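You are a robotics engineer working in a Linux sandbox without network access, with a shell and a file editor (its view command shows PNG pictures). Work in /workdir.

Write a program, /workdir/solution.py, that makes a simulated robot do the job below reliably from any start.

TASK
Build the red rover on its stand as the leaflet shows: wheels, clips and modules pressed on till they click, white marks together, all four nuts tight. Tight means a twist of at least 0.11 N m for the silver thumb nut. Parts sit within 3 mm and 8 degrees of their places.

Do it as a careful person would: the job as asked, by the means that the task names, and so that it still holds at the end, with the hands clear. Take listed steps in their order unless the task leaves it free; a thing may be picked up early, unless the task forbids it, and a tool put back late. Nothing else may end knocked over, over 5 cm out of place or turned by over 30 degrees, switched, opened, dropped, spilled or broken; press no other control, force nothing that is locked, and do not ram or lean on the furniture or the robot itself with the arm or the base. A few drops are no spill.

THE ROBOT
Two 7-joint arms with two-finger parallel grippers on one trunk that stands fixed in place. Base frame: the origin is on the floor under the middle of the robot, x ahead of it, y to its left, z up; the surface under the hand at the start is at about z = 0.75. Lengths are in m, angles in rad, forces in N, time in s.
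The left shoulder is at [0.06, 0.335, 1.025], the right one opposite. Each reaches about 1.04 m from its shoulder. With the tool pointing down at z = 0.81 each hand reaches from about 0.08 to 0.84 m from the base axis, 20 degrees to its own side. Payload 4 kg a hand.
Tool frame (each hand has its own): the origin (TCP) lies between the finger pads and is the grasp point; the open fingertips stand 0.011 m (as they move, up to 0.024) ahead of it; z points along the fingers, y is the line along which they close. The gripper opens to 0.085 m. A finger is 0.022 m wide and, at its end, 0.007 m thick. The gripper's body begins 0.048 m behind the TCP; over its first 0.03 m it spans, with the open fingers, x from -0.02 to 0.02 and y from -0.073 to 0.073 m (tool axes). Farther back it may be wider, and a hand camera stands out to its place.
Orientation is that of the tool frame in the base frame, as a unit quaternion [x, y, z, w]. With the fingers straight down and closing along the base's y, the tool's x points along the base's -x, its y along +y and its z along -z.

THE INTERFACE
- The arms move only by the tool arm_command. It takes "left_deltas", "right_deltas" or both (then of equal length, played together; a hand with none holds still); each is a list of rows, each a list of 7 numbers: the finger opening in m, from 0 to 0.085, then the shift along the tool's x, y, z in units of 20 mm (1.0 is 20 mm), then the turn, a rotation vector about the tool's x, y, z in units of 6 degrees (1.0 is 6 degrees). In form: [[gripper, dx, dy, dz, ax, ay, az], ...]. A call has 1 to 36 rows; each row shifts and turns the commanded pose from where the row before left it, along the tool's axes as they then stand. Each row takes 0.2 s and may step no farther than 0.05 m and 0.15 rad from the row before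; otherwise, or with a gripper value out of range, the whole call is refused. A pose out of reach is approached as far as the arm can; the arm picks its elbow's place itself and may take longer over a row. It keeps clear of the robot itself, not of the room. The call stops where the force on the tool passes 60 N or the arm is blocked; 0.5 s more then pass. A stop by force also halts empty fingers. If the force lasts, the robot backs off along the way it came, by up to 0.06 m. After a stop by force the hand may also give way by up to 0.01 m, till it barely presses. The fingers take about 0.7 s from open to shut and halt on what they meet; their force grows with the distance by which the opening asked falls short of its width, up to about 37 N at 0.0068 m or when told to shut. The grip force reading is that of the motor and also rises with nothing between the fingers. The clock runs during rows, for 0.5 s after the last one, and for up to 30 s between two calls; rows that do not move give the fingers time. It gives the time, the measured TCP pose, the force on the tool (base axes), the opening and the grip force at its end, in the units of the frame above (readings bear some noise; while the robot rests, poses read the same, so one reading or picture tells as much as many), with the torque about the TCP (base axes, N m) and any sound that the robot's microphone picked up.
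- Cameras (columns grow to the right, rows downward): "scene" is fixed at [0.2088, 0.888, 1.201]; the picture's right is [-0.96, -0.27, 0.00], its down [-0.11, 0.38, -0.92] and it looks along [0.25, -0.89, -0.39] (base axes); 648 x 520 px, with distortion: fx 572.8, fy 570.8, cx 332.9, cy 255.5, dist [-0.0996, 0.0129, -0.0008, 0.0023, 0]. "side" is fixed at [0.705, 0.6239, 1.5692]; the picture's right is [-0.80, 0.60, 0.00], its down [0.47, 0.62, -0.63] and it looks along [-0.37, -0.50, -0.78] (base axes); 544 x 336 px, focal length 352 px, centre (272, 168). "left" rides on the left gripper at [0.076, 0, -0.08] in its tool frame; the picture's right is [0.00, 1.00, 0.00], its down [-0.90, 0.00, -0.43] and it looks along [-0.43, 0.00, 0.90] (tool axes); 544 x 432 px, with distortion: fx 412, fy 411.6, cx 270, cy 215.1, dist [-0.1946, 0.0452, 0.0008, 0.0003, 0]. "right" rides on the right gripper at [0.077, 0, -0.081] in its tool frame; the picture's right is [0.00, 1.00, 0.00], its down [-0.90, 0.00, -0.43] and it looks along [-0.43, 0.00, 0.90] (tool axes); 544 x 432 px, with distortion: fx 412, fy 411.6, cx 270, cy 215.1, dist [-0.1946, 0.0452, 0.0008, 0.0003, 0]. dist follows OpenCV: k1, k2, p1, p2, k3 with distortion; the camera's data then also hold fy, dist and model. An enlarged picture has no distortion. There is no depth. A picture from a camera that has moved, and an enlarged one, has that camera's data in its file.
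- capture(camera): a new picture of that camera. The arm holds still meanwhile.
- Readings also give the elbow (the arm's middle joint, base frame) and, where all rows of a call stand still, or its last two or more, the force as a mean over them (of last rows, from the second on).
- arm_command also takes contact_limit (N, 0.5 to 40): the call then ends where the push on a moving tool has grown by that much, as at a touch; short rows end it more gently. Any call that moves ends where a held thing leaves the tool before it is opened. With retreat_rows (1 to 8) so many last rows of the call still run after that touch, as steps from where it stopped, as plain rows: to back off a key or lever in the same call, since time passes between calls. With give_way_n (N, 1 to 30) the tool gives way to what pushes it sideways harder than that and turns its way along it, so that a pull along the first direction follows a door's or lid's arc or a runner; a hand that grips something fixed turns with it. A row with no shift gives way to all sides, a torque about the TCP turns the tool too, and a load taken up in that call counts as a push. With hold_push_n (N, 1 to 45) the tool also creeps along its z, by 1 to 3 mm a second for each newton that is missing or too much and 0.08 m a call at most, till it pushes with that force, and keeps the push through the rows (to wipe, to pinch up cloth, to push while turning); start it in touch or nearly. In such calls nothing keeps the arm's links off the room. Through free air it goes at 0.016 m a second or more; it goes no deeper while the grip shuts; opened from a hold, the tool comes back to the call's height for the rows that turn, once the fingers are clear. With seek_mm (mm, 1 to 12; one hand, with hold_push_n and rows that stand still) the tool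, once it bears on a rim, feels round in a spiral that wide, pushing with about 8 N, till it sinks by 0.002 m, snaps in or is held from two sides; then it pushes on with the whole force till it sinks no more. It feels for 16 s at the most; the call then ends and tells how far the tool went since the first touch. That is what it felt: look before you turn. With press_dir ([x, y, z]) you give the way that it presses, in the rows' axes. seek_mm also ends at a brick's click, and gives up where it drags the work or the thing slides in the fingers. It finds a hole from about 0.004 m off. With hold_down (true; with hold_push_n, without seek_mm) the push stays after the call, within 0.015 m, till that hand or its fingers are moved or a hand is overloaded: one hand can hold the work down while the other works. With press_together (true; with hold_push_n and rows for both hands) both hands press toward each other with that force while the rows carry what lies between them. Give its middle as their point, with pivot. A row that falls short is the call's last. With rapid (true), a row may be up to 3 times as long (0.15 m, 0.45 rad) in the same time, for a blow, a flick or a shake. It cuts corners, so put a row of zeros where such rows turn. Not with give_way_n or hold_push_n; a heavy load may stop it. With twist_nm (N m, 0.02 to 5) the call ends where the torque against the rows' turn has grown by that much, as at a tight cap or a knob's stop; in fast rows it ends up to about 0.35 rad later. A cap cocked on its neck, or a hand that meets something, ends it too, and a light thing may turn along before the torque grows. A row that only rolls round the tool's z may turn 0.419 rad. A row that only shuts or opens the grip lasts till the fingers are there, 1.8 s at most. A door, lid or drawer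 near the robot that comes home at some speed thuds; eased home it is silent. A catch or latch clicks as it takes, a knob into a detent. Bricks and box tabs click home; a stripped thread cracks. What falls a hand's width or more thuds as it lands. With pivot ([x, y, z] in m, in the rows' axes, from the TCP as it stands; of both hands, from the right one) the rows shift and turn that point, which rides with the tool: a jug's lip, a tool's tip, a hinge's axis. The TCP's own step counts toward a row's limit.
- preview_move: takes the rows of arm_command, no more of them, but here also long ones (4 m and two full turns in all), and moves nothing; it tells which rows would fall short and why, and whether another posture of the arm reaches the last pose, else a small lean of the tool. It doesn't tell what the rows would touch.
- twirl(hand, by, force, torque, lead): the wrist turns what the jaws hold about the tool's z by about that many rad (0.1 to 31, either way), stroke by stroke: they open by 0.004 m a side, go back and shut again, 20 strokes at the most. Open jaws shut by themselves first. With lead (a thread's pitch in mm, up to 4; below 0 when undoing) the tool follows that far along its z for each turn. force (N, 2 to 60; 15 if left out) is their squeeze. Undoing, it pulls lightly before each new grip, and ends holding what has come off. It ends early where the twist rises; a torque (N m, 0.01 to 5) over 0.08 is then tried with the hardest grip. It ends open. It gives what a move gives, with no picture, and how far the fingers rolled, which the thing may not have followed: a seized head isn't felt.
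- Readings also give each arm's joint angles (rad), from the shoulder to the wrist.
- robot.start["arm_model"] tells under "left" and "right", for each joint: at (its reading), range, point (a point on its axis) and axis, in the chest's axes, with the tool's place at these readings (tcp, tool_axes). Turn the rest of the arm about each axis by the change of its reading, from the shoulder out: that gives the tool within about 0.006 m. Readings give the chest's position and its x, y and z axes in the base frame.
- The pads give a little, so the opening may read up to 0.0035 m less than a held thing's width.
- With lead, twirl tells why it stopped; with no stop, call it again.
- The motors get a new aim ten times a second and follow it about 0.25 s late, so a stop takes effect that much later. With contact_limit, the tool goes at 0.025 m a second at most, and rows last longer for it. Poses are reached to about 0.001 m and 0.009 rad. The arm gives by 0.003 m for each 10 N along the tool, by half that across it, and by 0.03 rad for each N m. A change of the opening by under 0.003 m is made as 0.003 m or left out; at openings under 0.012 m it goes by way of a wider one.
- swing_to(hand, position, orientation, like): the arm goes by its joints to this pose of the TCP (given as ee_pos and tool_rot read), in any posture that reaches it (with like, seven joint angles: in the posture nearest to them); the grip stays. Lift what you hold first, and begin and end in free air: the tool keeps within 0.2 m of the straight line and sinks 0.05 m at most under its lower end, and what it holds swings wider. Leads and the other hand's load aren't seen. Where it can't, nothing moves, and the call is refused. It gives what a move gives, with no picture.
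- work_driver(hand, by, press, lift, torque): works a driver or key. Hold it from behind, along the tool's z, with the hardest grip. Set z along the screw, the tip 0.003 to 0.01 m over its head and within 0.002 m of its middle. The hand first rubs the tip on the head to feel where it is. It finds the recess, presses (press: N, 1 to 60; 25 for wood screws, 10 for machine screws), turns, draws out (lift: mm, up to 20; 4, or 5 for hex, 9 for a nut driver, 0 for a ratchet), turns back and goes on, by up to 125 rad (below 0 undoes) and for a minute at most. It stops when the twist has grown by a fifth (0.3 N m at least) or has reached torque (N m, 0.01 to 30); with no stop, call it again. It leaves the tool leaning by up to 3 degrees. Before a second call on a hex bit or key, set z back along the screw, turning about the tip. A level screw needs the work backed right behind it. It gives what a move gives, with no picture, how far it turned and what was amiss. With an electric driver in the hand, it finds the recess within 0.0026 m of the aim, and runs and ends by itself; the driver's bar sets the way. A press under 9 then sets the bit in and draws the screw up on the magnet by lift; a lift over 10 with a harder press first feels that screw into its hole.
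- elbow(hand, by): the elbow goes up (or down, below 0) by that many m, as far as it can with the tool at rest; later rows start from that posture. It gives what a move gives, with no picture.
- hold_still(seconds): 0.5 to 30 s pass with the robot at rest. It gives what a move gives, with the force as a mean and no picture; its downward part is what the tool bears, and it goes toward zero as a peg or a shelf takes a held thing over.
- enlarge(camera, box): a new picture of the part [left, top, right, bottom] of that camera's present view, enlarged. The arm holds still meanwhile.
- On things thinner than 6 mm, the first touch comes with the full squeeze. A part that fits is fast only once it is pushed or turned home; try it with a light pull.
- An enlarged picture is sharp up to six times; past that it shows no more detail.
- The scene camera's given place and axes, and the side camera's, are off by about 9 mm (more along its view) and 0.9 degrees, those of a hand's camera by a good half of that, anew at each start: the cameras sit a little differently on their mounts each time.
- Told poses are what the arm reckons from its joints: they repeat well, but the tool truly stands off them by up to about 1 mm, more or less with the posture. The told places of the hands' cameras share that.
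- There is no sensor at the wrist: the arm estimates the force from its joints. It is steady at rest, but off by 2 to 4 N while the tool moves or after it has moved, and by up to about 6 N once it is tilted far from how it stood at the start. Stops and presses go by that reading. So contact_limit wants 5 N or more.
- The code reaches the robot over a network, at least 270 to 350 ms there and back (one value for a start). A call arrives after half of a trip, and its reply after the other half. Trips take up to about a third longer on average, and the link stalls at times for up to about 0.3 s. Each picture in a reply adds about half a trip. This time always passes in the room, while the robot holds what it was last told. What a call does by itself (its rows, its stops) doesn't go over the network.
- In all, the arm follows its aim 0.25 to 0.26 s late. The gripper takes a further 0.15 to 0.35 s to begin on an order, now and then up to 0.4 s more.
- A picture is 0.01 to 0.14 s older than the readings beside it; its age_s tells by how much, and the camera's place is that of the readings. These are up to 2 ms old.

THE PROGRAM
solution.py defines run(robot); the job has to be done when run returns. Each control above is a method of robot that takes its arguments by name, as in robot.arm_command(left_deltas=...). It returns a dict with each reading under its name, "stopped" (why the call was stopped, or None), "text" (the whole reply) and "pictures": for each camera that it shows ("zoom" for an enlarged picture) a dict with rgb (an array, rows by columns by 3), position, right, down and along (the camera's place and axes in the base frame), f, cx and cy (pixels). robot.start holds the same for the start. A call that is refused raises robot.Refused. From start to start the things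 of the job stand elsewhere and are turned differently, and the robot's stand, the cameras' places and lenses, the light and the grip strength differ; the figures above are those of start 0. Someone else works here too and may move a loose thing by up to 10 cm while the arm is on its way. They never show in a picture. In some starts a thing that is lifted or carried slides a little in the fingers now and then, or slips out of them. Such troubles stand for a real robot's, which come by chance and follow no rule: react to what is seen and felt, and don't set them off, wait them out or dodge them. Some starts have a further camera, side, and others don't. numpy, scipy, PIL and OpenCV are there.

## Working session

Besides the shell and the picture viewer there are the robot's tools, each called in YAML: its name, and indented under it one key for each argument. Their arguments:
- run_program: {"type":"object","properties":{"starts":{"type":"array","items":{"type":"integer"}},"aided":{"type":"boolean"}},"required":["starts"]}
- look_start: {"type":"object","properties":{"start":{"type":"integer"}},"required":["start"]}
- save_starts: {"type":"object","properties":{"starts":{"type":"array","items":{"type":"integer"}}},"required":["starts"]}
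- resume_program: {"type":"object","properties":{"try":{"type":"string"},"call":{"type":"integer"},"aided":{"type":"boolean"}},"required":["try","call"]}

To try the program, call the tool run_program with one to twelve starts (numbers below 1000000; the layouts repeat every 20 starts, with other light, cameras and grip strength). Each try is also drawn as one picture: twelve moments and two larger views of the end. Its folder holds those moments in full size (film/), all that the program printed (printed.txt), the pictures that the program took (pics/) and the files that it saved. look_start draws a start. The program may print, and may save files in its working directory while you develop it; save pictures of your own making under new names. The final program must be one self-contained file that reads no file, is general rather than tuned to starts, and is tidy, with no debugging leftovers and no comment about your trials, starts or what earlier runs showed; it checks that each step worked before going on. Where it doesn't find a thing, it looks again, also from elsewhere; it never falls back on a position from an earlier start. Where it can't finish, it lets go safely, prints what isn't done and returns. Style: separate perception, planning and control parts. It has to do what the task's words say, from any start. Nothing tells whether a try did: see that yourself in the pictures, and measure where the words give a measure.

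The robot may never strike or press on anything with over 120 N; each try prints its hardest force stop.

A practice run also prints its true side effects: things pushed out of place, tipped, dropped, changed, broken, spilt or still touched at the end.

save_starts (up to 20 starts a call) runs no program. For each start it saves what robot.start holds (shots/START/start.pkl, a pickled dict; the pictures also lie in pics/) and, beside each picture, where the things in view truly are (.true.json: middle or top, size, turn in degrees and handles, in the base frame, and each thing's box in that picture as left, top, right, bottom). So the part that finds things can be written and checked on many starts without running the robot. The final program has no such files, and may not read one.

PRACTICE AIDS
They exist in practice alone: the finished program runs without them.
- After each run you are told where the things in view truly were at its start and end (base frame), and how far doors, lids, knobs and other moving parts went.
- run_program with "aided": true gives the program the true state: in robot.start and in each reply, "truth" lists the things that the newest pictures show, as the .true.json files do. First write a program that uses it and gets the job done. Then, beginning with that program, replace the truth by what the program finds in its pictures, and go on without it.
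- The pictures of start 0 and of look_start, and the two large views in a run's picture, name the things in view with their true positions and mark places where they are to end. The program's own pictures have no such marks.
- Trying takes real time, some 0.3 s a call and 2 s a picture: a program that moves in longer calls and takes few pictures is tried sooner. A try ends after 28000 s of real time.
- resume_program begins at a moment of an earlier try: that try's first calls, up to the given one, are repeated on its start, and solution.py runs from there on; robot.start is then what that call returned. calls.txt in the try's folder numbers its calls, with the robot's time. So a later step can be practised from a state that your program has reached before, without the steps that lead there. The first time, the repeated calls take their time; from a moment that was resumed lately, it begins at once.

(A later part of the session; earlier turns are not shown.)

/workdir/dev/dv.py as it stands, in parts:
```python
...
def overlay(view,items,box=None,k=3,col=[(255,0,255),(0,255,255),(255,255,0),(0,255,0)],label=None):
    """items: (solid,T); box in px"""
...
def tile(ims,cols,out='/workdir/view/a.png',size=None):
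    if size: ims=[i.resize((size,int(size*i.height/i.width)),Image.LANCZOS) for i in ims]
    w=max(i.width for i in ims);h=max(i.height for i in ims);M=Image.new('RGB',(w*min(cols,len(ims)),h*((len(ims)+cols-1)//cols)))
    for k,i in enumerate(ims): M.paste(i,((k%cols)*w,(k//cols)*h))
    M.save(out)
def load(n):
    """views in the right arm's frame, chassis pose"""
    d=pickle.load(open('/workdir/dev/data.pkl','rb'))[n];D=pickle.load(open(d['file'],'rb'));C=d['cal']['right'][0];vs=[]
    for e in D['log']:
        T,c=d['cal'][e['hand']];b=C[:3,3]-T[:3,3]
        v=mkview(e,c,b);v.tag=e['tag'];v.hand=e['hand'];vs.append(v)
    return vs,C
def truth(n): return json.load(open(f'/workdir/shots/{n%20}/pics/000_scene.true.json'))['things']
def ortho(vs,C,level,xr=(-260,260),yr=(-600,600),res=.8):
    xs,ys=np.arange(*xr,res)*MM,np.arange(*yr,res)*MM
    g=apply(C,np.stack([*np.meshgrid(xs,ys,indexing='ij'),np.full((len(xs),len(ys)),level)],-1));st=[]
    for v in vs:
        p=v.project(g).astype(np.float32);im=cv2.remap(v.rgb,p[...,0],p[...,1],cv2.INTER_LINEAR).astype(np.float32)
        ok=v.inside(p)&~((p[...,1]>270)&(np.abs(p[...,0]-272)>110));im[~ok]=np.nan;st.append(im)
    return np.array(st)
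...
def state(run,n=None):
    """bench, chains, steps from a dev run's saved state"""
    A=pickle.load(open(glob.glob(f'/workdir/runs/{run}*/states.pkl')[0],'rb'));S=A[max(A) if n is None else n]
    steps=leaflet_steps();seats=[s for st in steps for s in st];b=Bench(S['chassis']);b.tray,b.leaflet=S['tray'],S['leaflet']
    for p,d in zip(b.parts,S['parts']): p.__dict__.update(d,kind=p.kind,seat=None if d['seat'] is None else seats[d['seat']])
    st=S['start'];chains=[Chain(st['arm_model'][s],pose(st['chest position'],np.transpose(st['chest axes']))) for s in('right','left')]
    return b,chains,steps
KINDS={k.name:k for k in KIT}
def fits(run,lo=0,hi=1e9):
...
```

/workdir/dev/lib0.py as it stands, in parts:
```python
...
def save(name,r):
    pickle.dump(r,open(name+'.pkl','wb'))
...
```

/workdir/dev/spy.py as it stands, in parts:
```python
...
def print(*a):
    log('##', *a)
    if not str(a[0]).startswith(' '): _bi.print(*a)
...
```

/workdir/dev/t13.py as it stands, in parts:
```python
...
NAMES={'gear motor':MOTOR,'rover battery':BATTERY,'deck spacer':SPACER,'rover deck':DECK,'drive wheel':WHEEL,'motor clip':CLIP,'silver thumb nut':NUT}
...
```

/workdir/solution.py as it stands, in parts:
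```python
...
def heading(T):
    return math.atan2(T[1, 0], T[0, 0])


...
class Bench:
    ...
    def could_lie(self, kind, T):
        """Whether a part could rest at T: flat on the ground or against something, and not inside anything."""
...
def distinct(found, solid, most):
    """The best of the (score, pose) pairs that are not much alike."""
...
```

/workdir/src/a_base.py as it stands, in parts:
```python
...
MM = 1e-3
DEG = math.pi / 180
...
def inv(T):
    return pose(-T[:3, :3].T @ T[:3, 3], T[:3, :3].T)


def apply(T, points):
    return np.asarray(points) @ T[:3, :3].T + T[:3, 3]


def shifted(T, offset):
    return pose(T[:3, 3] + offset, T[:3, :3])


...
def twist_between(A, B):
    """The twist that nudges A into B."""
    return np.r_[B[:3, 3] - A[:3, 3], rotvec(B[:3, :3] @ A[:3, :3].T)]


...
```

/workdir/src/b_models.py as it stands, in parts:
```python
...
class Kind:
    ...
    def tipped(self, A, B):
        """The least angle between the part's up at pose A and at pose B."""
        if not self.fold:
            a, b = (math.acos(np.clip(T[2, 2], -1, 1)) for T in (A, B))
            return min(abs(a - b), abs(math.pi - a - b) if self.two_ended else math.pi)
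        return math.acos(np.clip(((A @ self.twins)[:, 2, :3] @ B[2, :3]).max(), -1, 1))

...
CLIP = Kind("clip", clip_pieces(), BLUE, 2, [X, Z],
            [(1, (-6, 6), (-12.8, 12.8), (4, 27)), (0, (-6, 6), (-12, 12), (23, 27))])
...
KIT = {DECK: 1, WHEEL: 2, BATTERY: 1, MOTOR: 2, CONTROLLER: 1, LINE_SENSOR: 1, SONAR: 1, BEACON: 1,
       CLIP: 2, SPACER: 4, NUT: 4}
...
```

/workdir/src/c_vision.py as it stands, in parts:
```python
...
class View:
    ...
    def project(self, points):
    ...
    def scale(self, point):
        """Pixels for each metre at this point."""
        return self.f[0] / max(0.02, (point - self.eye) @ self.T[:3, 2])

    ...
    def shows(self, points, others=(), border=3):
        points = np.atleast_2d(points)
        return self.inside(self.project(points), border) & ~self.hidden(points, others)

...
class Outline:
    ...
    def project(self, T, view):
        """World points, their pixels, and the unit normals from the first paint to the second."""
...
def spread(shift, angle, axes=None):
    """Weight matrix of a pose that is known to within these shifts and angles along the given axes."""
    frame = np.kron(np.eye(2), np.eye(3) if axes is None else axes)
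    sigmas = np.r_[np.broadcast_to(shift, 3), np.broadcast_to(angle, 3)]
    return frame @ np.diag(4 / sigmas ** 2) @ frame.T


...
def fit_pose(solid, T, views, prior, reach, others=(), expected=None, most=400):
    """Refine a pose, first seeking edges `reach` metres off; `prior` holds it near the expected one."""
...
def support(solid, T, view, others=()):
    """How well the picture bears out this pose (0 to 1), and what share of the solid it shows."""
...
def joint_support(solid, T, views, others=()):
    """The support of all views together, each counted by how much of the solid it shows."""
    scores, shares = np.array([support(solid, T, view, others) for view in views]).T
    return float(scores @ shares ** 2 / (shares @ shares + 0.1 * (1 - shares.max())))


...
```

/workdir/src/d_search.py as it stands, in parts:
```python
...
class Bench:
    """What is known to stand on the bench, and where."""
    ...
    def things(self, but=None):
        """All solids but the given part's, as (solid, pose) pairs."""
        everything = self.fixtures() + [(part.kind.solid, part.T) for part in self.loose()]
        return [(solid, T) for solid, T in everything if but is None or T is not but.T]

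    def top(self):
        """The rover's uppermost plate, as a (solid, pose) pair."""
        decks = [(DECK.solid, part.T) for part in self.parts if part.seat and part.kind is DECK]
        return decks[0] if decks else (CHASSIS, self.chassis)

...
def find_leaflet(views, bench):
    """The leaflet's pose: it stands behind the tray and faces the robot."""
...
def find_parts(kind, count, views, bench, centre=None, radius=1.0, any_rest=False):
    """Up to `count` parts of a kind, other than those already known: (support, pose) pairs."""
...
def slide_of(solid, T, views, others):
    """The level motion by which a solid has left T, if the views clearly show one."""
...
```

View /workdir/view/a.png

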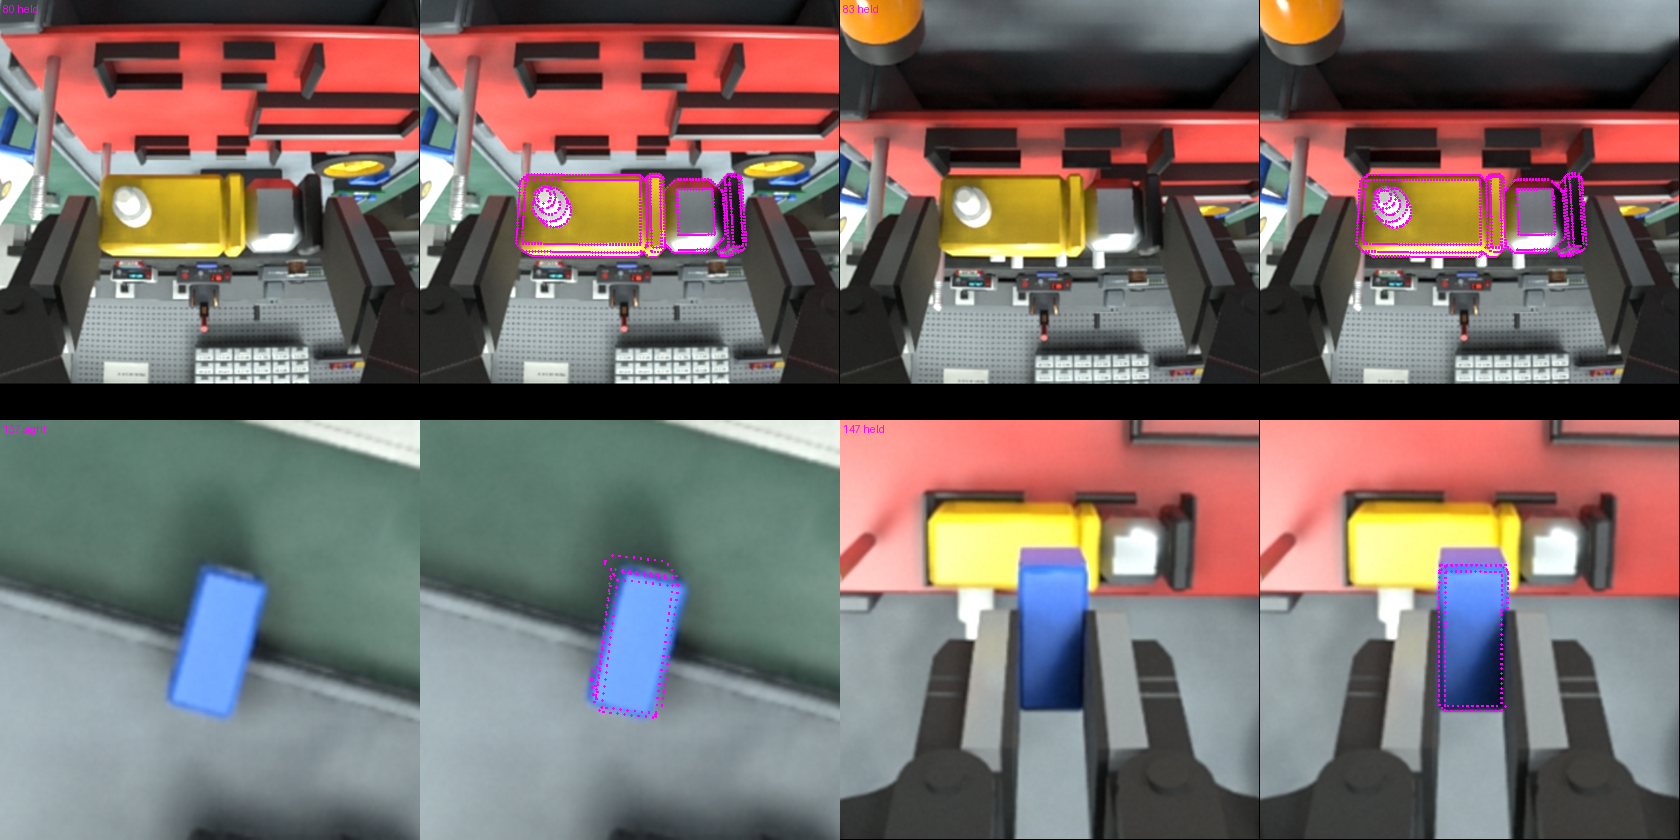

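```bash
cd /workdir/dev; export OMP_NUM_THREADS=1; cat > t23.py <<'E'
from dv import *
run=sys.argv[1];A=pickle.load(open(glob.glob(f'/workdir/runs/{run}*/states.pkl')[0],'rb'));ims=[]
for n in map(int,sys.argv[2:]):
    b,ch,steps=state(run,max(k for k in A if k<=n));E=fits(run,n,n);v=E[0][2]
    items=[b.top()]+[(k.solid,T) for f in E if f[3] for k,T in f[3][-1:]]
    ims.append(overlay(v,items,None,1.5,label=str(n)))
tile(ims,2)
E
python3 t23.py 021_start18 80 83 92 127
```

```text
(no output)
```

View /workdir/view/a.png

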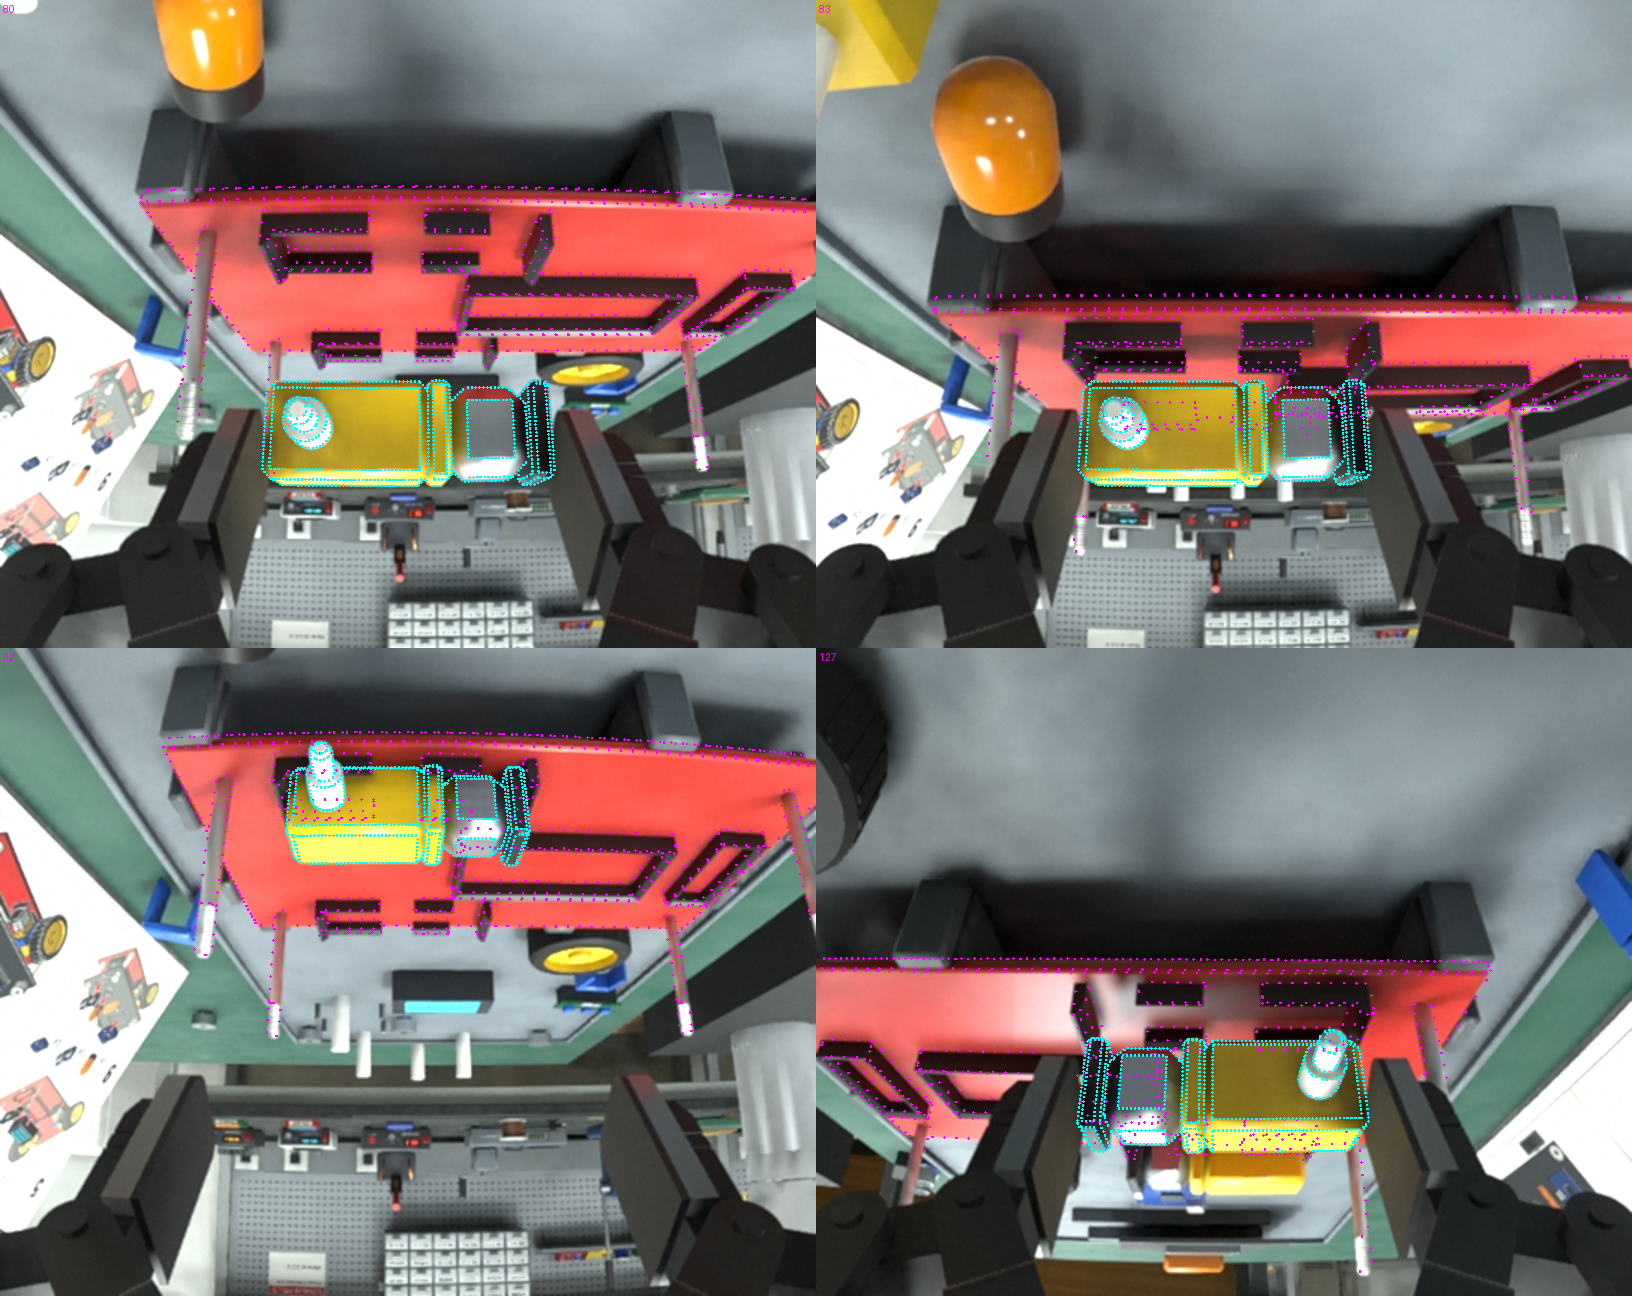

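```bash
cd /workdir/dev; export OMP_NUM_THREADS=1; cat > t24.py <<'E'
from dv import *
np.set_printoptions(precision=1)
run=sys.argv[1];A=pickle.load(open(glob.glob(f'/workdir/runs/{run}*/states.pkl')[0],'rb'))
for tag,n,v,items in fits(run,*map(int,sys.argv[2:4])):
    if tag not in('held','inspect'): continue
    b,ch,steps=state(run,max(k for k in A if k<=n));k,T=items[-1]
    solid,C=b.top()
    if np.linalg.norm(T[:2,3]-C[:2,3])>.11: continue
    oth=[(s,W) for s,W in b.things() if s is not solid and s is not k.solid]+[(k.solid,T)]
    m=slide_of(solid,C,[v],oth)
    f=fit_pose(solid,C,[v],spread(0.8*MM,.003),2*MM,oth,most=600)
    g=fit_pose(solid,f,[v],spread(3*MM,.01),2*MM,oth,most=600)
    print(n,tag,k.name,'look',v.T[:3,2]*10,'slide',twist_between(C,m@C)[:3]*1e3,'fine',twist_between(C,f)*1e3,'free',twist_between(C,g)*1e3,'%.2f %.2f %.2f'%tuple(support(solid,W,v,oth)[0] for W in(C,f,g)))
E
python3 t24.py 021_start18 0 400
```

```text
80 held motor look [-0.1  9.4 -3.3] slide [-0.2  2.3  0. ] fine [ 0.2  0.2  0.7 -0.1  0.2  0.3] free [0.2 0.2 0.7 0.1 0.4 0.8] 0.35 0.69 0.68
83 held motor look [-0.1  9.4 -3.3] slide [-0.5  3.3  0. ] fine [ 0.2  0.2  0.9 -1.1  0.1  0.3] free [ 0.1  0.2  0.8 -2.4  0.4  0.4] 0.23 0.61 0.62
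92 inspect motor look [-0.1  9.5 -3.2] slide [0. 0. 0.] fine [-0.4  0.2  0.7 -0.7  0.2  0.6] free [-0.4  0.2  0.7 -1.1  0.4  0.9] 0.42 0.67 0.68
124 held motor look [ 0.1 -8.2 -5.7] slide [0. 0. 0.] fine [-0.5 -0.1  0.4  0.1  1.   0.1] free [-0.5  0.1  0.4  0.3  1.7 -0.4] 0.46 0.59 0.59
127 held motor look [ 0.1 -8.2 -5.7] slide [0. 0. 0.] fine [-0.6  0.   0.3  0.1  0.9 -0.1] free [-0.6  0.1  0.3  0.8  1.6 -1.1] 0.44 0.55 0.54
134 inspect motor look [ 0.1 -8.3 -5.6] slide [0. 0. 0.] fine [-0.7  0.   0.2 -0.1  0.9 -0.6] free [-0.7  0.   0.2 -0.5  1.8 -1.5] 0.47 0.57 0.57
147 held clip look [-0.1  1.8 -9.8] slide [0. 0. 0.] fine [-0.7 -0.1  0.2 -0.4  0.7 -0.8] free [-0.6 -0.1  0.2 -1.6  1.5 -0.9] 0.47 0.57 0.57
150 held clip look [ -0.2  -0.5 -10. ] slide [0. 0. 0.] fine [-0.8 -0.1  0.2 -1.2  1.6 -0.6] free [-0.7 -0.1  0.4 -4.4  3.5 -1. ] 0.41 0.57 0.58
166 held clip look [ -0.   -0.7 -10. ] slide [0. 0. 0.] fine [ 0.4 -0.2  0.  -1.2  0.8 -2. ] free [ 0.6 -0.2  0.3 -5.5  3.9 -3.2] 0.47 0.51 0.55
175 held clip look [ -0.1  -0.6 -10. ] slide [0. 0. 0.] fine [ 0.3 -0.4  0.1 -1.6  1.3 -2.3] free [ 0.4 -0.3  0.5 -6.   4.4 -4. ] 0.44 0.50 0.54
210 held clip look [-0.  -6.5 -7.6] slide [0. 0. 0.] fine [ 0.5  0.2 -0.2  1.  -1.7 -3.2] free [ 0.6  0.5  0.1  2.  -1.3 -5.3] 0.44 0.58 0.62
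213 held clip look [ 0.1 -6.5 -7.6] slide [0. 0. 0.] fine [ 0.7 -0.3  0.3  0.9 -1.9 -2.7] free [ 0.8  0.2  0.6  2.4 -1.9 -4.9] 0.45 0.56 0.61
223 inspect clip look [ 0.  -6.6 -7.5] slide [0. 0. 0.] fine [ 0.9 -0.2  0.1  0.7 -1.6 -2.7] free [ 1.1 -0.   0.3  2.1 -1.3 -5. ] 0.44 0.55 0.58
236 held clip look [ 3.4 -0.  -9.4] slide [0. 0. 0.] fine [ 0.7  0.   0.  -0.   0.1 -1.6] free [ 0.8 -0.   0.4 -1.4  1.8 -3.6] 0.46 0.59 0.62
239 held clip look [ 3.3 -0.  -9.4] slide [0. 0. 0.] fine [ 0.6  0.3  0.2 -0.5 -0.  -1.9] free [ 0.6  0.2  0.9 -3.6  2.4 -4.4] 0.40 0.52 0.59
250 inspect clip look [ 3.8 -0.5 -9.2] slide [0. 0. 0.] fine [ 0.8 -0.3 -0.  -0.6 -0.4  1.5] free [ 0.8 -0.4  0.2 -4.4 -0.6  3.4] 0.47 0.63 0.64
268 held wheel look [ 0.  -9.4 -3.4] slide [0. 0. 0.] fine [ 0.5 -0.2  0.3  0.4 -1.3  0.5] free [ 0.6  0.   0.4 -0.2 -2.8  2.5] 0.50 0.61 0.60
271 held wheel look [ 0.  -9.4 -3.3] slide [0. 0. 0.] fine [ 0.8 -0.2  0.3  0.7 -0.4  0.3] free [ 1.1 -0.2  0.1  9.  -3.5  1.3] 0.35 0.47 0.45
283 inspect wheel look [ 0.  -9.4 -3.5] slide [0. 0. 0.] fine [ 1.3 -0.3  0.1  0.7 -0.8 -0. ] free [ 1.4 -0.1  0.2  1.4 -1.2  0.3] 0.45 0.65 0.65
321 held wheel look [ 0.1  3.3 -9.4] slide [0. 0. 0.] fine [ 1.3  0.7  0.1 -0.3 -0.6 -0.3] free [ 1.5  0.6  0.4 -1.4 -1.  -0.8] 0.27 0.57 0.58
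324 held wheel look [ 0.1  3.4 -9.4] slide [0. 0. 0.] fine [ 1.1  0.6  0.2  0.3 -0.2 -0.3] free [1.4 0.2 0.7 2.2 0.4 0.3] 0.29 0.48 0.55
337 inspect wheel look [-0.3  3.  -9.5] slide [0. 0. 0.] fine [ 1.6  0.7 -0.1 -0.2 -1.2  0.7] free [ 1.8  0.5  0.3 -0.4 -1.8  0.6] 0.33 0.59 0.61
343 inspect wheel look [-5.  -0.1 -8.7] slide [0. 0. 0.] fine [ 1.   0.  -0.7 -0.  -0.2  0.5] free [ 1.2 -0.1 -0.6 -0.   0.3  0.9] 0.40 0.59 0.60
355 held battery look [-4.3 -0.1 -9. ] slide [0. 0. 0.] fine [-0.  -0.3  0.1  0.  -0.4  0.2] free [ 0.3 -0.4  0.4  1.3 -2.3  0.8] 0.45 0.51 0.52
358 held battery look [-4.2 -0.1 -9.1] slide [0. 0. 0.] fine [ 0.8 -0.3 -0.3 -0.3 -1.2  0.8] free [ 1.7 -0.4  0.1  0.6  0.1  2.7] 0.34 0.39 0.49
365 inspect battery look [-4.2 -0.1 -9.1] slide [0. 0. 0.] fine [ 1.1 -0.6 -0.3 -0.2 -1.3  0. ] free [ 1.6 -0.7 -0.  -0.8 -1.   0.1] 0.33 0.54 0.55
381 held line sensor look [ 0.1 -4.4 -9. ] slide [ 2.2 -0.2  0. ] fine [1.6 0.3 0.8 0.1 0.1 0.6] free [ 1.8  0.2  0.7 -0.1 -2.2  1.1] 0.32 0.53 0.56
384 held line sensor look [ 0.1 -4.3 -9. ] slide [ 2.5 -0.7  0. ] fine [ 0.2 -0.3  0.4  0.   0.3  1.3] free [ 1.9 -0.1  1.  -1.8 -2.1  1.8] 0.22 0.30 0.50
398 inspect line sensor look [ 0.2 -4.2 -9.1] slide [0. 0. 0.] fine [ 0.   0.   0.   0.1 -0.4  0.1] free [-0.1  0.1  0.3  0.7 -2.2  1. ] 0.60 0.60 0.61
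```

```bash
cd /workdir; sed -n 1,20p src/a_base.py; sed -n 118,232p src/a_base.py; cat dev/t13.py; cat dev/t15.py
```

```text
import contextlib
import functools
import itertools
import math
import re
from dataclasses import dataclass, field

import cv2
import numpy as np
from scipy.spatial import ConvexHull
from scipy.spatial.transform import Rotation

MM = 1e-3
DEG = math.pi / 180
X, Y, Z = np.eye(3)


# ======================================================================================
# Geometry: rigid transforms and solids made of convex pieces
# ======================================================================================
def socket(middle, half_x, half_y, thick, height, lead, paint):
    """Four walls round a rectangular seat that lies on the x axis."""
    walls = []
    for s in (-1, 1):
        walls.append(wall(0, middle + s * half_x, middle + s * (half_x + thick),
                          (-half_y - thick, half_y + thick), height, lead, paint))
        walls.append(wall(1, s * half_y, s * (half_y + thick),
                          (middle - half_x - thick, middle + half_x + thick), height, lead, paint))
    return walls


class Solid:
    """A rigid shape: the union of painted convex pieces (given in mm, kept in m)."""

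    CREASE = math.cos(25 * DEG)

    def __init__(self, pieces):
        vertices, triangles, planes, edges, paints, starts, owners = [], [], [], [], [], [], []
        for index, (points, paint) in enumerate(pieces):
            hull = ConvexHull(points * MM)
            _, first, face = np.unique(np.round(hull.equations, 5) + 0.0, axis=0,
                                       return_index=True, return_inverse=True)
            face = face.ravel() + len(planes)
            for i, (corners, others) in enumerate(zip(hull.simplices, hull.neighbors)):
                for k, j in enumerate(others):
                    if i < j and face[i] != face[j]:
                        edges.append((*(np.delete(corners, k) + len(vertices)), face[i], face[j]))
            starts.append(len(planes))
            triangles.extend(points[hull.simplices] * MM)
            vertices.extend(points * MM)
            planes.extend(hull.equations[first])
            paints.extend([paint] * len(first))
            owners.extend([index] * len(first))
        self.vertices, self.triangles, self.planes = np.array(vertices), np.array(triangles), np.array(planes)
        self.edges, self.starts = np.array(edges), np.array(starts)
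        self.paints, self.owners = np.array(paints), np.array(owners)
        normals = self.planes[:, :3]
        self.sharp = (normals[self.edges[:, 2]] * normals[self.edges[:, 3]]).sum(1) < self.CREASE
        self.low, self.high = self.vertices.min(0), self.vertices.max(0)
        self.middle = (self.low + self.high) / 2
        self.radius = np.linalg.norm(self.vertices - self.middle, axis=1).max()

    def cast(self, eye, rays):
        """Range along each ray (inf for a miss) and the face that it hits."""
        slope = (rays @ self.planes[:, :3].T).astype(np.float32)
        slope[np.abs(slope) < 1e-9] = 1e-9
        ranges = -(self.planes[:, :3] @ eye + self.planes[:, 3]).astype(np.float32) / slope
        entries = np.where(slope < 0, ranges, -np.inf)
        enter = np.maximum.reduceat(entries, self.starts, axis=1)
        leave = np.minimum.reduceat(np.where(slope > 0, ranges, np.inf), self.starts, axis=1)
        enter[(enter >= leave) | (enter <= 0)] = np.inf
        piece = enter.argmin(1)
        face = np.where(self.owners == piece[:, None], entries, -np.inf).argmax(1)
        return enter[np.arange(len(rays)), piece].astype(float), face

    def distance(self, points):
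        """Signed distance of points from the solid (a lower bound off its corners)."""
        heights = points @ self.planes[:, :3].T + self.planes[:, 3]
        return np.maximum.reduceat(heights, self.starts, axis=1).min(1)

    def wire(self):
        """Points along the edges, close enough to stand for the solid in a contact test."""
        ends = self.vertices[self.edges[:, :2]]
        counts = np.ceil(np.linalg.norm(ends[:, 1] - ends[:, 0], axis=1) / (self.radius / 30 + 2 * MM))
        points = np.vstack([np.linspace(a, b, int(n) + 1) for (a, b), n in zip(ends, counts)])
        return points[np.unique(np.round(points / (1.5 * MM)), axis=0, return_index=True)[1]]

    @functools.cache
    def skin(self, spacing):
        """Points all over the surface, about that far apart."""
        points = [self.vertices]
        for a, b, c in self.triangles:
            count = math.ceil(1.5 * np.linalg.norm([b - a, c - b, a - c], axis=1).max() / spacing)
            s, t = np.array(np.triu_indices(count + 1)) / count
            points.append(a + np.outer(s, b - a) + np.outer(1 - t, c - a))
        points = np.vstack([points[0], self.wire, *points[1:]])
        points = points[np.sort(np.unique(np.round(points / spacing), axis=0, return_index=True)[1])]
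        return np.vstack([self.vertices, points[self.distance(points) > -0.5 * MM]])

    def tops(self, T, xs, ys):
        """The height of the solid, placed at T, over a grid (-inf beside it)."""
        planes = (self.planes @ inv(T)).astype(np.float32)
        planes[np.abs(planes[:, 2]) < 1e-6, 2] = 1e-6
        heights = np.full((len(xs), len(ys)), -np.inf, np.float32)
        for piece in np.split(planes, self.starts[1:]):
            top, bottom = np.full((2, *heights.shape), np.inf, np.float32) * np.float32([[[1]], [[-1]]])
            for a, b, c, d in piece:
                level = np.add.outer(np.float32(xs) * (-a / c), (np.float32(ys) * b + d) / -c)
                top, bottom = (np.minimum(top, level), bottom) if c > 0 else (top, np.maximum(bottom, level))
            np.maximum(heights, np.where(top >= bottom, top, -np.inf), out=heights)
        return heights

    def box_distance(self, points):
        """Distance of points from the bounding box."""
        return np.linalg.norm(np.maximum(np.abs(points - self.middle) - (self.high - self.middle), 0), axis=1)

    def box_gap(self, other, T):
        """A lower bound on the distance from another solid that stands at T in this one's frame."""
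        reach = self.high - self.middle + np.abs(T[:3, :3]) @ (other.high - other.middle)
        return (np.abs(apply(T, other.middle) - self.middle) - reach).max()


def clearance(a, Ta, b, Tb, far):
    """Distance between two placed solids (below 0 if they overlap), or `far` if it is more."""
    b_in_a, a_in_b = inv(Ta) @ Tb, inv(Tb) @ Ta
    if a.box_gap(b, b_in_a) > far or b.box_gap(a, a_in_b) > far:
        return far
    least = far
    for solid, points in ((a, apply(b_in_a, b.wire)), (b, apply(a_in_b, a.wire))):
        points = points[solid.box_distance(points) < least]
        if len(points):
            least = min(least, solid.distance(points).min())
    return least
from dv import *
NAMES={'gear motor':MOTOR,'rover battery':BATTERY,'deck spacer':SPACER,'rover deck':DECK,'drive wheel':WHEEL,'motor clip':CLIP,'silver thumb nut':NUT}
if __name__=='__main__':
  for k in KIT: print(k.name,[r[2,:3].round(2).tolist() for r in k.rests])
  for n in map(int,sys.argv[1:]):
    vs,C=load(n);b=Bench(C);t=time.time();s,b.leaflet=find_leaflet(vs,b);print(n,'leaflet',round(s,2),(inv(C)@b.leaflet)[:3,3],round(heading(inv(C)@b.leaflet)/DEG,1),'%.1fs'%(time.time()-t))
    tr=truth(n)
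    for k,c in KIT.items():
        t=time.time();f=find_parts(k,c+1,vs,b);out=''
        for (s,T),p in zip(f,[p for p in b.parts if p.kind is k]+[None]):
            m=apply(T,k.solid.middle);e=[m-x['centre'] for x in tr if NAMES[x['name']] is k];e=min(e,key=np.linalg.norm)*1e3 if e else None
            out+=f' | {s:.2f}'+(f' e{np.round(e,1)}' if e is not None and p else f' {m.round(3)}')+(f' t{min(k.tipped(T,r) for r in k.rests)/DEG:.0f}' if p else ' (next)')
            if p: p.T=T
        print(f'  {k.name:11s}{time.time()-t:4.1f}s',out)
    pickle.dump([p.T for p in b.parts]+[b.leaflet],open(f'/workdir/dev/found{n}.pkl','wb'))
"""offline planning of the whole build on the detected poses"""
from dv import *
def bench_of(n):
    vs,C=load(n);b=Bench(C);F=pickle.load(open(f'/workdir/dev/found{n}.pkl','rb'))
    for p,T in zip(b.parts,F): p.T=T
    b.leaflet=F[-1]
    for p in b.parts:
        if p.kind is NUT and p.T[1,3]<-.55: p.T=pose([.6,.3,.75])
    st=pickle.load(open(f'/workdir/shots/{n}/start.pkl','rb'))
    chains=[Chain(st['arm_model'][s],pose(st['chest position'],np.transpose(st['chest axes']))) for s in('right','left')]
    return b,chains
def tl(T): return '%2.0f'%(math.acos(min(1,-T[2,2]))/DEG)+('^' if T[2,0]>.1 else 'v' if T[2,0]<-.1 else '')
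if __name__=='__main__':
  for n in map(int,sys.argv[1:]):
    b,chains=bench_of(n);P=Planner(b,chains);out=[];t0=time.time()
    for step in leaflet_steps():
        for k in range(12):
            seats=[s for s in step if not b.filling(s)]
            if not seats: break
            t=time.time();m=P.next_move(seats)
            if m.cost==math.inf: out.append('FAIL '+seats[0].kind.name);b.loose()
            if m.cost==math.inf:
                p=next(p for p in b.loose() if p.kind is seats[0].kind);p.T,p.seat=b.place_of(seats[0]),seats[0];continue
            out.append(f"{m.part.kind.name[:5]}{'' if m.seat else '*'} {'RL'[m.hand]} {m.cost:.1f} w{m.width/MM:.0f} {tl(m.start@m.grip)}>{tl(m.goal@m.grip)} ({time.time()-t:.0f}s)")
            m.part.T,m.part.seat=(b.place_of(m.seat) if m.seat else m.goal),m.seat
    print(n,'%.0fs'%(time.time()-t0),' | '.join(out),flush=True)
```

```bash
cd /workdir/dev; export OMP_NUM_THREADS=1; ls ../shots | tr '\n' ' '; for r in ../runs/021*; do echo -n "$(basename $r):$(ls $r | grep -c states) "; done; cat >> dv.py <<'E'
def survey(run):
    """survey views (corrected), and the first saved state"""
    d=glob.glob(f'/workdir/runs/{run}*')[0];A=pickle.load(open(d+'/states.pkl','rb'));S=A[min(A)]
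    side={int(l.split()[0]):l.split()[2] for l in open(d+'/log.txt') if ' captu ' in l}
    views=[];count={'R':0,'L':0}
    for tag,n,v,_ in fits(run,0,min(A)):
        if tag!='pic': continue
        a=S['arms']['RL'.index(side[n])];count[side[n]]+=1
        if count[side[n]]<=4: v.T=shifted(v.told@a['correction'],a['bias'])
        views.append(v)
    b,ch,steps=state(run,min(A));return views,b,ch
E
cat > t25.py <<'E'
"""detection on saved surveys: python3 t25.py run_or_layout..."""
from dv import *
from t13 import NAMES
for r in sys.argv[1:]:
    if r.isdigit():
        n=int(r);vs,C=load(n);b=Bench(C);b.leaflet=find_leaflet(vs,b)[1]
    else:
        vs,b,ch=survey(r);n=int(r.split('start')[1])
        for p in b.parts: p.T=None
    tr=truth(n);out='';t=time.time()
    for k,c in KIT.items():
        f=find_parts(k,c,vs,b);out+=' '+k.name[:3]
        for (s,T),p in zip(f,[p for p in b.parts if p.kind is k]):
            m=apply(T,k.solid.middle);e=[m-x['centre'] for x in tr if NAMES[x['name']] is k];e=min(np.linalg.norm(x[:2]) for x in e)*1e3 if e else 0
            tilt=min(k.tipped(T,r) for r in k.rests)/DEG
            out+=f' {s*100:.0f}'+(f'!e{e:.0f}' if e>2 else '')+(f'/t{tilt:.0f}' if tilt>2 else '');p.T=T
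        if len(f)<c: out+=' MISSING'
    print(n,out,'%.0fs'%(time.time()-t),flush=True)
    pickle.dump([p.T for p in b.parts]+[b.leaflet,b.chassis],open(f'/workdir/dev/seen{n}.pkl','wb'))
E
(python3 t25.py 021_start1{1,2,3,4,5,6} > /tmp/a.txt 2>&1 &  python3 t25.py 021_start1{7,8,9} 021_start2{1,2,3} > /tmp/b.txt 2>&1; wait); cat /tmp/a.txt /tmp/b.txt
```

```text
0 1 10 11 12 13 14 15 16 17 18 19 2 3 4 5 6 7 8 9 021_start11:1 021_start12:1 021_start13:1 021_start14:1 021_start15:1 021_start16:1 021_start17:1 021_start18:1 021_start19:1 021_start21:1 021_start22:1 021_start23:1 11  dec 38/t6 whe 75 69 bat 60 mot 58 54 con 51 lin 50 son 45 bea 68 cli 68 65 spa 69 66 65 63 nut 52 52 46 45 38s
12  dec 43/t6 whe 75 72 bat 55 mot 57 54 con 49 lin 57 son 49 bea 64 cli 69 65 spa 63 63 61 59 nut 50/t5 50 50/t5 48 37s
13  dec 39/t7 whe 73 68 bat 60 mot 62 54 con 48 lin 54 son 57 bea 68 cli 72 71 spa 73 68 65 54 nut 53/t2 52 51/t3 37!e681/t2 35s
14  dec 44/t8 whe 75 74 bat 59 mot 60 55 con 51 lin 56 son MISSING bea 72 cli 72 61 spa 69 67 67 21!e123 nut 55 53/t3 49 49 39s
15  dec 39/t8 whe 74 71 bat 62 mot 56 54 con 48 lin 57 son 52 bea 55 cli 61 31!e5 spa 67 65 62 61 nut 54/t4 53 51/t3 48 39s
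16  dec 48/t8 whe 73 72 bat 55 mot 61 55 con 56 lin 49 son 44 bea 71 cli 74 63 spa 70 66 65 64 nut 51 47 45/t17 45 38s
17  dec 47/t8 whe 77 73 bat 59 mot 52 43!e4 con 47 lin 48 son 59 bea 69 cli 66 66 spa 66 63 63 60!e2 nut 54 51 50 49 34s
18  dec 46/t8 whe 75 74 bat 62 mot 62 57 con 52 lin 54 son 46 bea 61 cli 71 31/t9 spa 73 71 68 67 nut 54 53 53 50 38s
19  dec 46/t8 whe 75 69 bat 54 mot 59 59 con 55 lin 53 son 56/t6 bea 63 cli 60/t12 36/t5 spa 65 63 61 61 nut 56 52/t4 51 48!e2 36s
21  dec 44/t8 whe 75 74 bat 54 mot 58 55 con 52 lin 53 son 53 bea 67 cli 68 61 spa 60 54 54 51 nut 50/t3 48 48 48 38s
22  dec 44 whe 75 71 bat 52 mot 63 55 con 55 lin 46 son 57 bea 67 cli 65 64 spa 60 57 55 52 nut 49 48 47 45 38s
23  dec 39/t7 whe 78 75 bat 61 mot 58 50 con 48 lin 52 son 47 bea 71 cli 69 21!e20 spa 67 62 61 58 nut 53 52 51 49 40s
```

```bash
cd /workdir/dev; export OMP_NUM_THREADS=1; cat > t26.py <<'E'
"""crops at true places that no find matches well"""
from dv import *
from t13 import NAMES
ims=[]
for r in sys.argv[1:]:
    n=int(r.split('start')[1]);vs,b,ch=survey(r);F=pickle.load(open(f'seen{n}.pkl','rb'))
    for p,T in zip(b.parts,F): p.T=T
    for x in truth(n):
        k=NAMES[x['name']];c=np.array(x['centre'])
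        p=min((p for p in b.parts if p.kind is k and p.T is not None),key=lambda p:np.linalg.norm(p.middle-c))
        V=sorted([v for v in vs if v.shows(c,border=25)[0]],key=lambda v:-v.scale(c))[:3]
        if np.linalg.norm((p.middle-c)[:2])>.003 or (k is CLIP and joint_support(k.solid,p.T,V)<.45):
            print(n,k.name,c,x.get('turn'),(inv(b.tray)@np.r_[c,1])[:3]*1e3,len(V))
            for v in V:
                q=v.project(c);R=.04*v.scale(c);ims.append(overlay(v,[(k.solid,p.T)],(q[0]-R,q[1]-R,q[0]+R,q[1]+R),135/R,label=f'{n} {k.name}'))
            ims+=[Image.new('RGB',(9,9))]*(3-len(V))
tile(ims,6)
E
python3 t26.py 021_start1{3,4,5,7,8,9} 021_start23
```

```text
13 nut [0.261 0.277 0.759] None [ 148.445 -357.703  -21.607] 3
14 spacer [0.399 0.214 0.776] None [ 109.738 -393.882   -4.73 ] 3
15 clip [ 0.651 -0.41   0.766] None [-141.64   228.795  -14.847] 3
17 motor [ 0.495 -0.342  0.775] None [-85.078 162.429  -5.163] 3
18 clip [ 0.604 -0.053  0.766] None [-144.444  -77.232  -13.867] 3
19 clip [0.53  0.181 0.761] None [-121.251 -210.971  -19.019] 3
23 clip [0.318 0.059 0.766] None [141.584 -89.526 -13.701] 3
```

View /workdir/view/a.png

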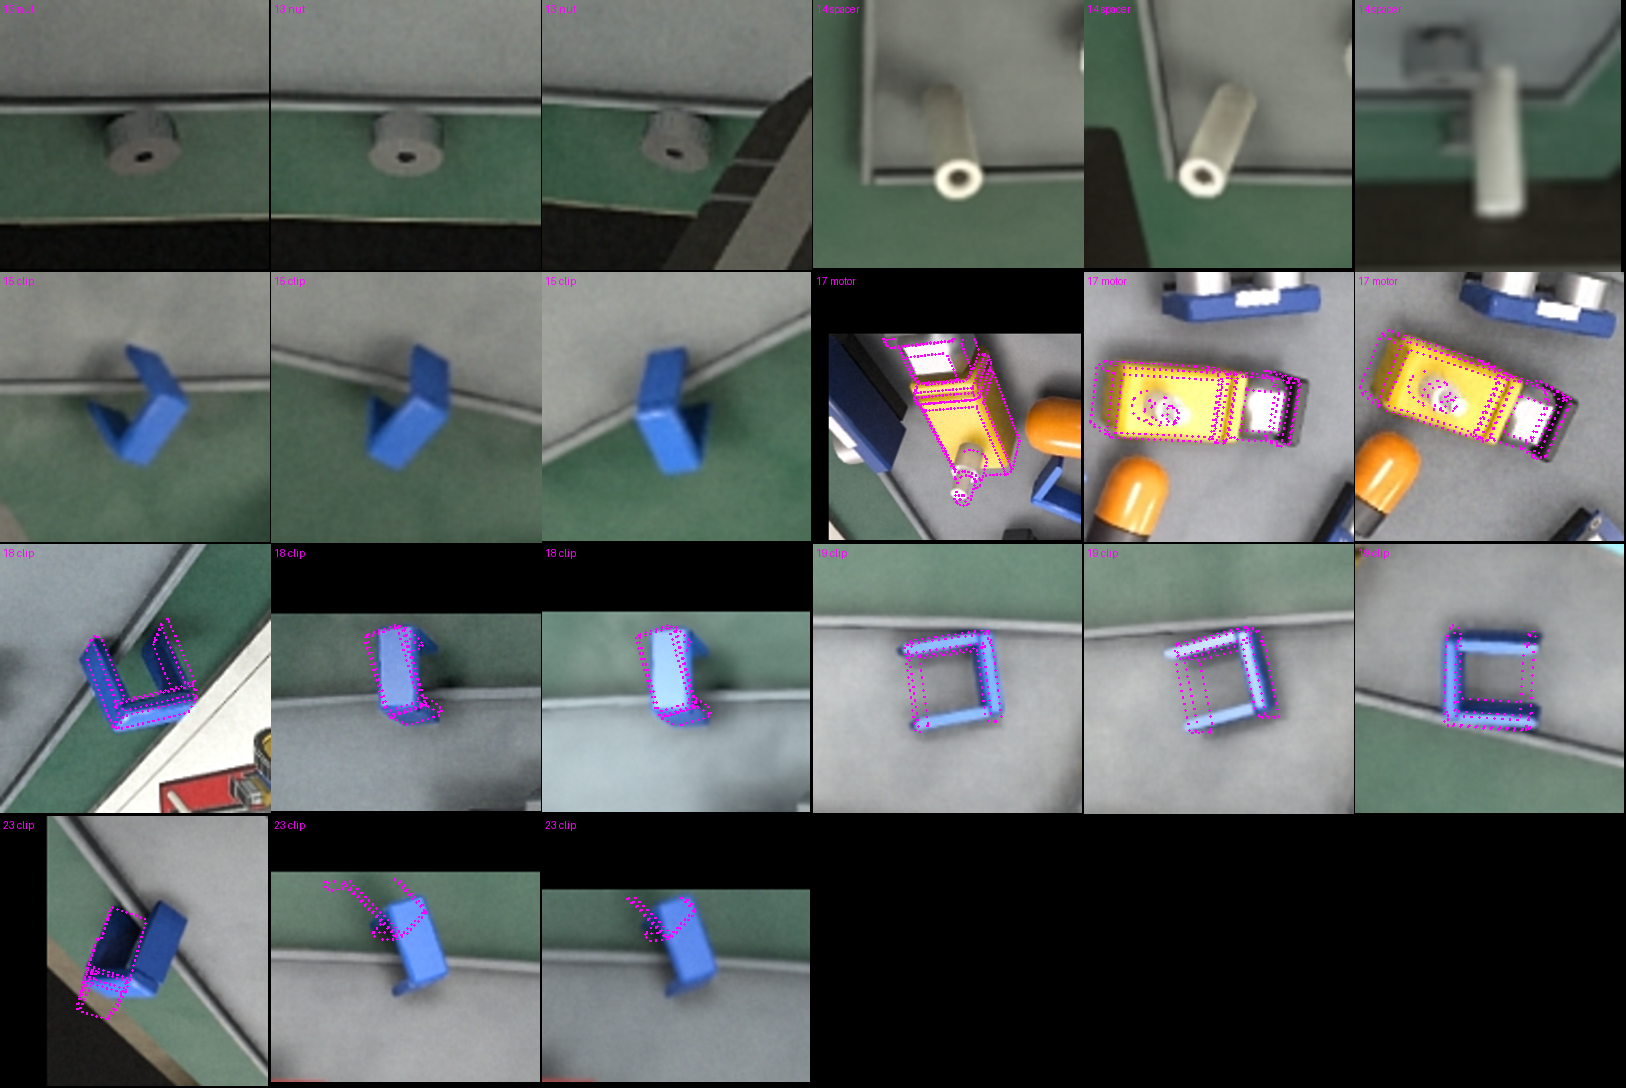

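```bash
cd /workdir/dev; export OMP_NUM_THREADS=1; cat > t27.py <<'E'
from dv import *
import solution as S
np.set_printoptions(precision=1)
def case(r,name,c):
    n=int(r.split('start')[1]);vs,b,ch=survey(r);F=pickle.load(open(f'seen{n}.pkl','rb'));k=KINDS[name];c=np.array(c)
    order=list(KIT)
    for p,T in zip(b.parts,F): p.T=T if order.index(p.kind)<order.index(k) else None
    g,st=S.guesses,S.settle;print('---',n,name)
    def G(solid,poses,views,radius,pixel):
        f=g(solid,poses,views,radius,pixel);near=[(round(float(s),2),round(np.linalg.norm((apply(T,solid.middle)-c)[:2])*1e3)) for s,T in distinct(f,solid,5) if np.linalg.norm((apply(T,solid.middle)-c)[:2])<.015]
        if near: print(' guesses',near,len(views))
        return f
    def ST(kind,T,*a):
        s,U=st(kind,T,*a)
        if np.linalg.norm((apply(U,kind.solid.middle)-c)[:2])<.015: print('  settle %.2f'%s,(apply(U,kind.solid.middle)-c)*1e3,'up',U[2,:3]*10,'yaw %.0f'%(heading(U)/DEG),b.could_lie(kind,U),len(a[0]))
        return s,U
    S.guesses,S.settle=G,ST
    find_parts(k,KIT[k],vs,b);S.guesses,S.settle=g,st
case('021_start13','nut',[.261,.277,.759]);case('021_start14','spacer',[.399,.214,.776]);case('021_start17','motor',[.495,-.342,.775]);case('021_start19','clip',[.53,.181,.761]);case('021_start15','clip',[.651,-.41,.766])
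vs,b,ch=survey('021_start14');O=np.nanmedian(ortho(vs,b.chassis,-.015),0);Image.fromarray(np.nan_to_num(O).astype(np.uint8)).save('../view/a.png')
E
python3 t27.py 2>&1 | grep -v Warn
```

```text
  vs,b,ch=survey('021_start14');O=np.nanmedian(ortho(vs,b.chassis,-.015),0);Image.fromarray(np.nan_to_num(O).astype(np.uint8)).save('../view/a.png')
--- 13 nut
 guesses [(0.2, 7)] 4
 guesses [(0.24, 2)] 2
--- 14 spacer
 guesses [(0.19, 4), (0.08, 11)] 3
 guesses [(0.18, 8)] 4
--- 17 motor
 guesses [(0.29, 4), (0.15, 9), (0.15, 4), (0.13, 6)] 2
  settle 0.43 [ 0.1  4.3 -0.7] up [-0. -0. 10.] yaw -89 True 4
  settle 0.23 [-0.3  6.7 -0.6] up [ 0.  0. 10.] yaw 92 True 4
  settle 0.24 [-1.6  2.9 -0.6] up [ 0. -0. 10.] yaw -75 True 4
  settle 0.18 [ 3.7  3.  -0.6] up [ 0. -0. 10.] yaw -117 True 4
--- 19 clip
 guesses [(0.46, 1), (0.32, 1), (0.3, 1), (0.27, 3)] 2
  settle 0.57 [ 0.2 -0.4 -2.4] up [10.   0.3  0.3] yaw 61 False 4
  settle 0.25 [-0.3 -0.3  1.2] up [ 9.9  0.5 -0.9] yaw -67 True 4
  settle 0.37 [ 0.7 -0.7 -2.3] up [10.  -0.3 -0.5] yaw 158 False 4
  settle 0.36 [ 0.2 -1.1 -1. ] up [10.   0.7 -0.5] yaw 66 True 4
--- 15 clip
 guesses [(0.41, 3), (0.22, 6), (0.2, 7), (0.19, 7), (0.17, 1)] 2
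  settle 0.63 [-1.2 -0.9  1.2] up [-0.3  2.   9.8] yaw 71 False 4
  settle 0.21 [ 2.5  1.5 -7.3] up [9.9 0.7 0.9] yaw -175 False 4
  settle 0.21 [ 2.3  3.9 -7.4] up [ 9.9  1.4 -0.7] yaw 113 False 4
  settle 0.18 [ 6.2  2.7 -9.1] up [10.  -0.2 -0.7] yaw 43 False 4
  settle 0.26 [ 0.8 -1.  -1.5] up [-1.2  0.1  9.9] yaw 36 False 4
```

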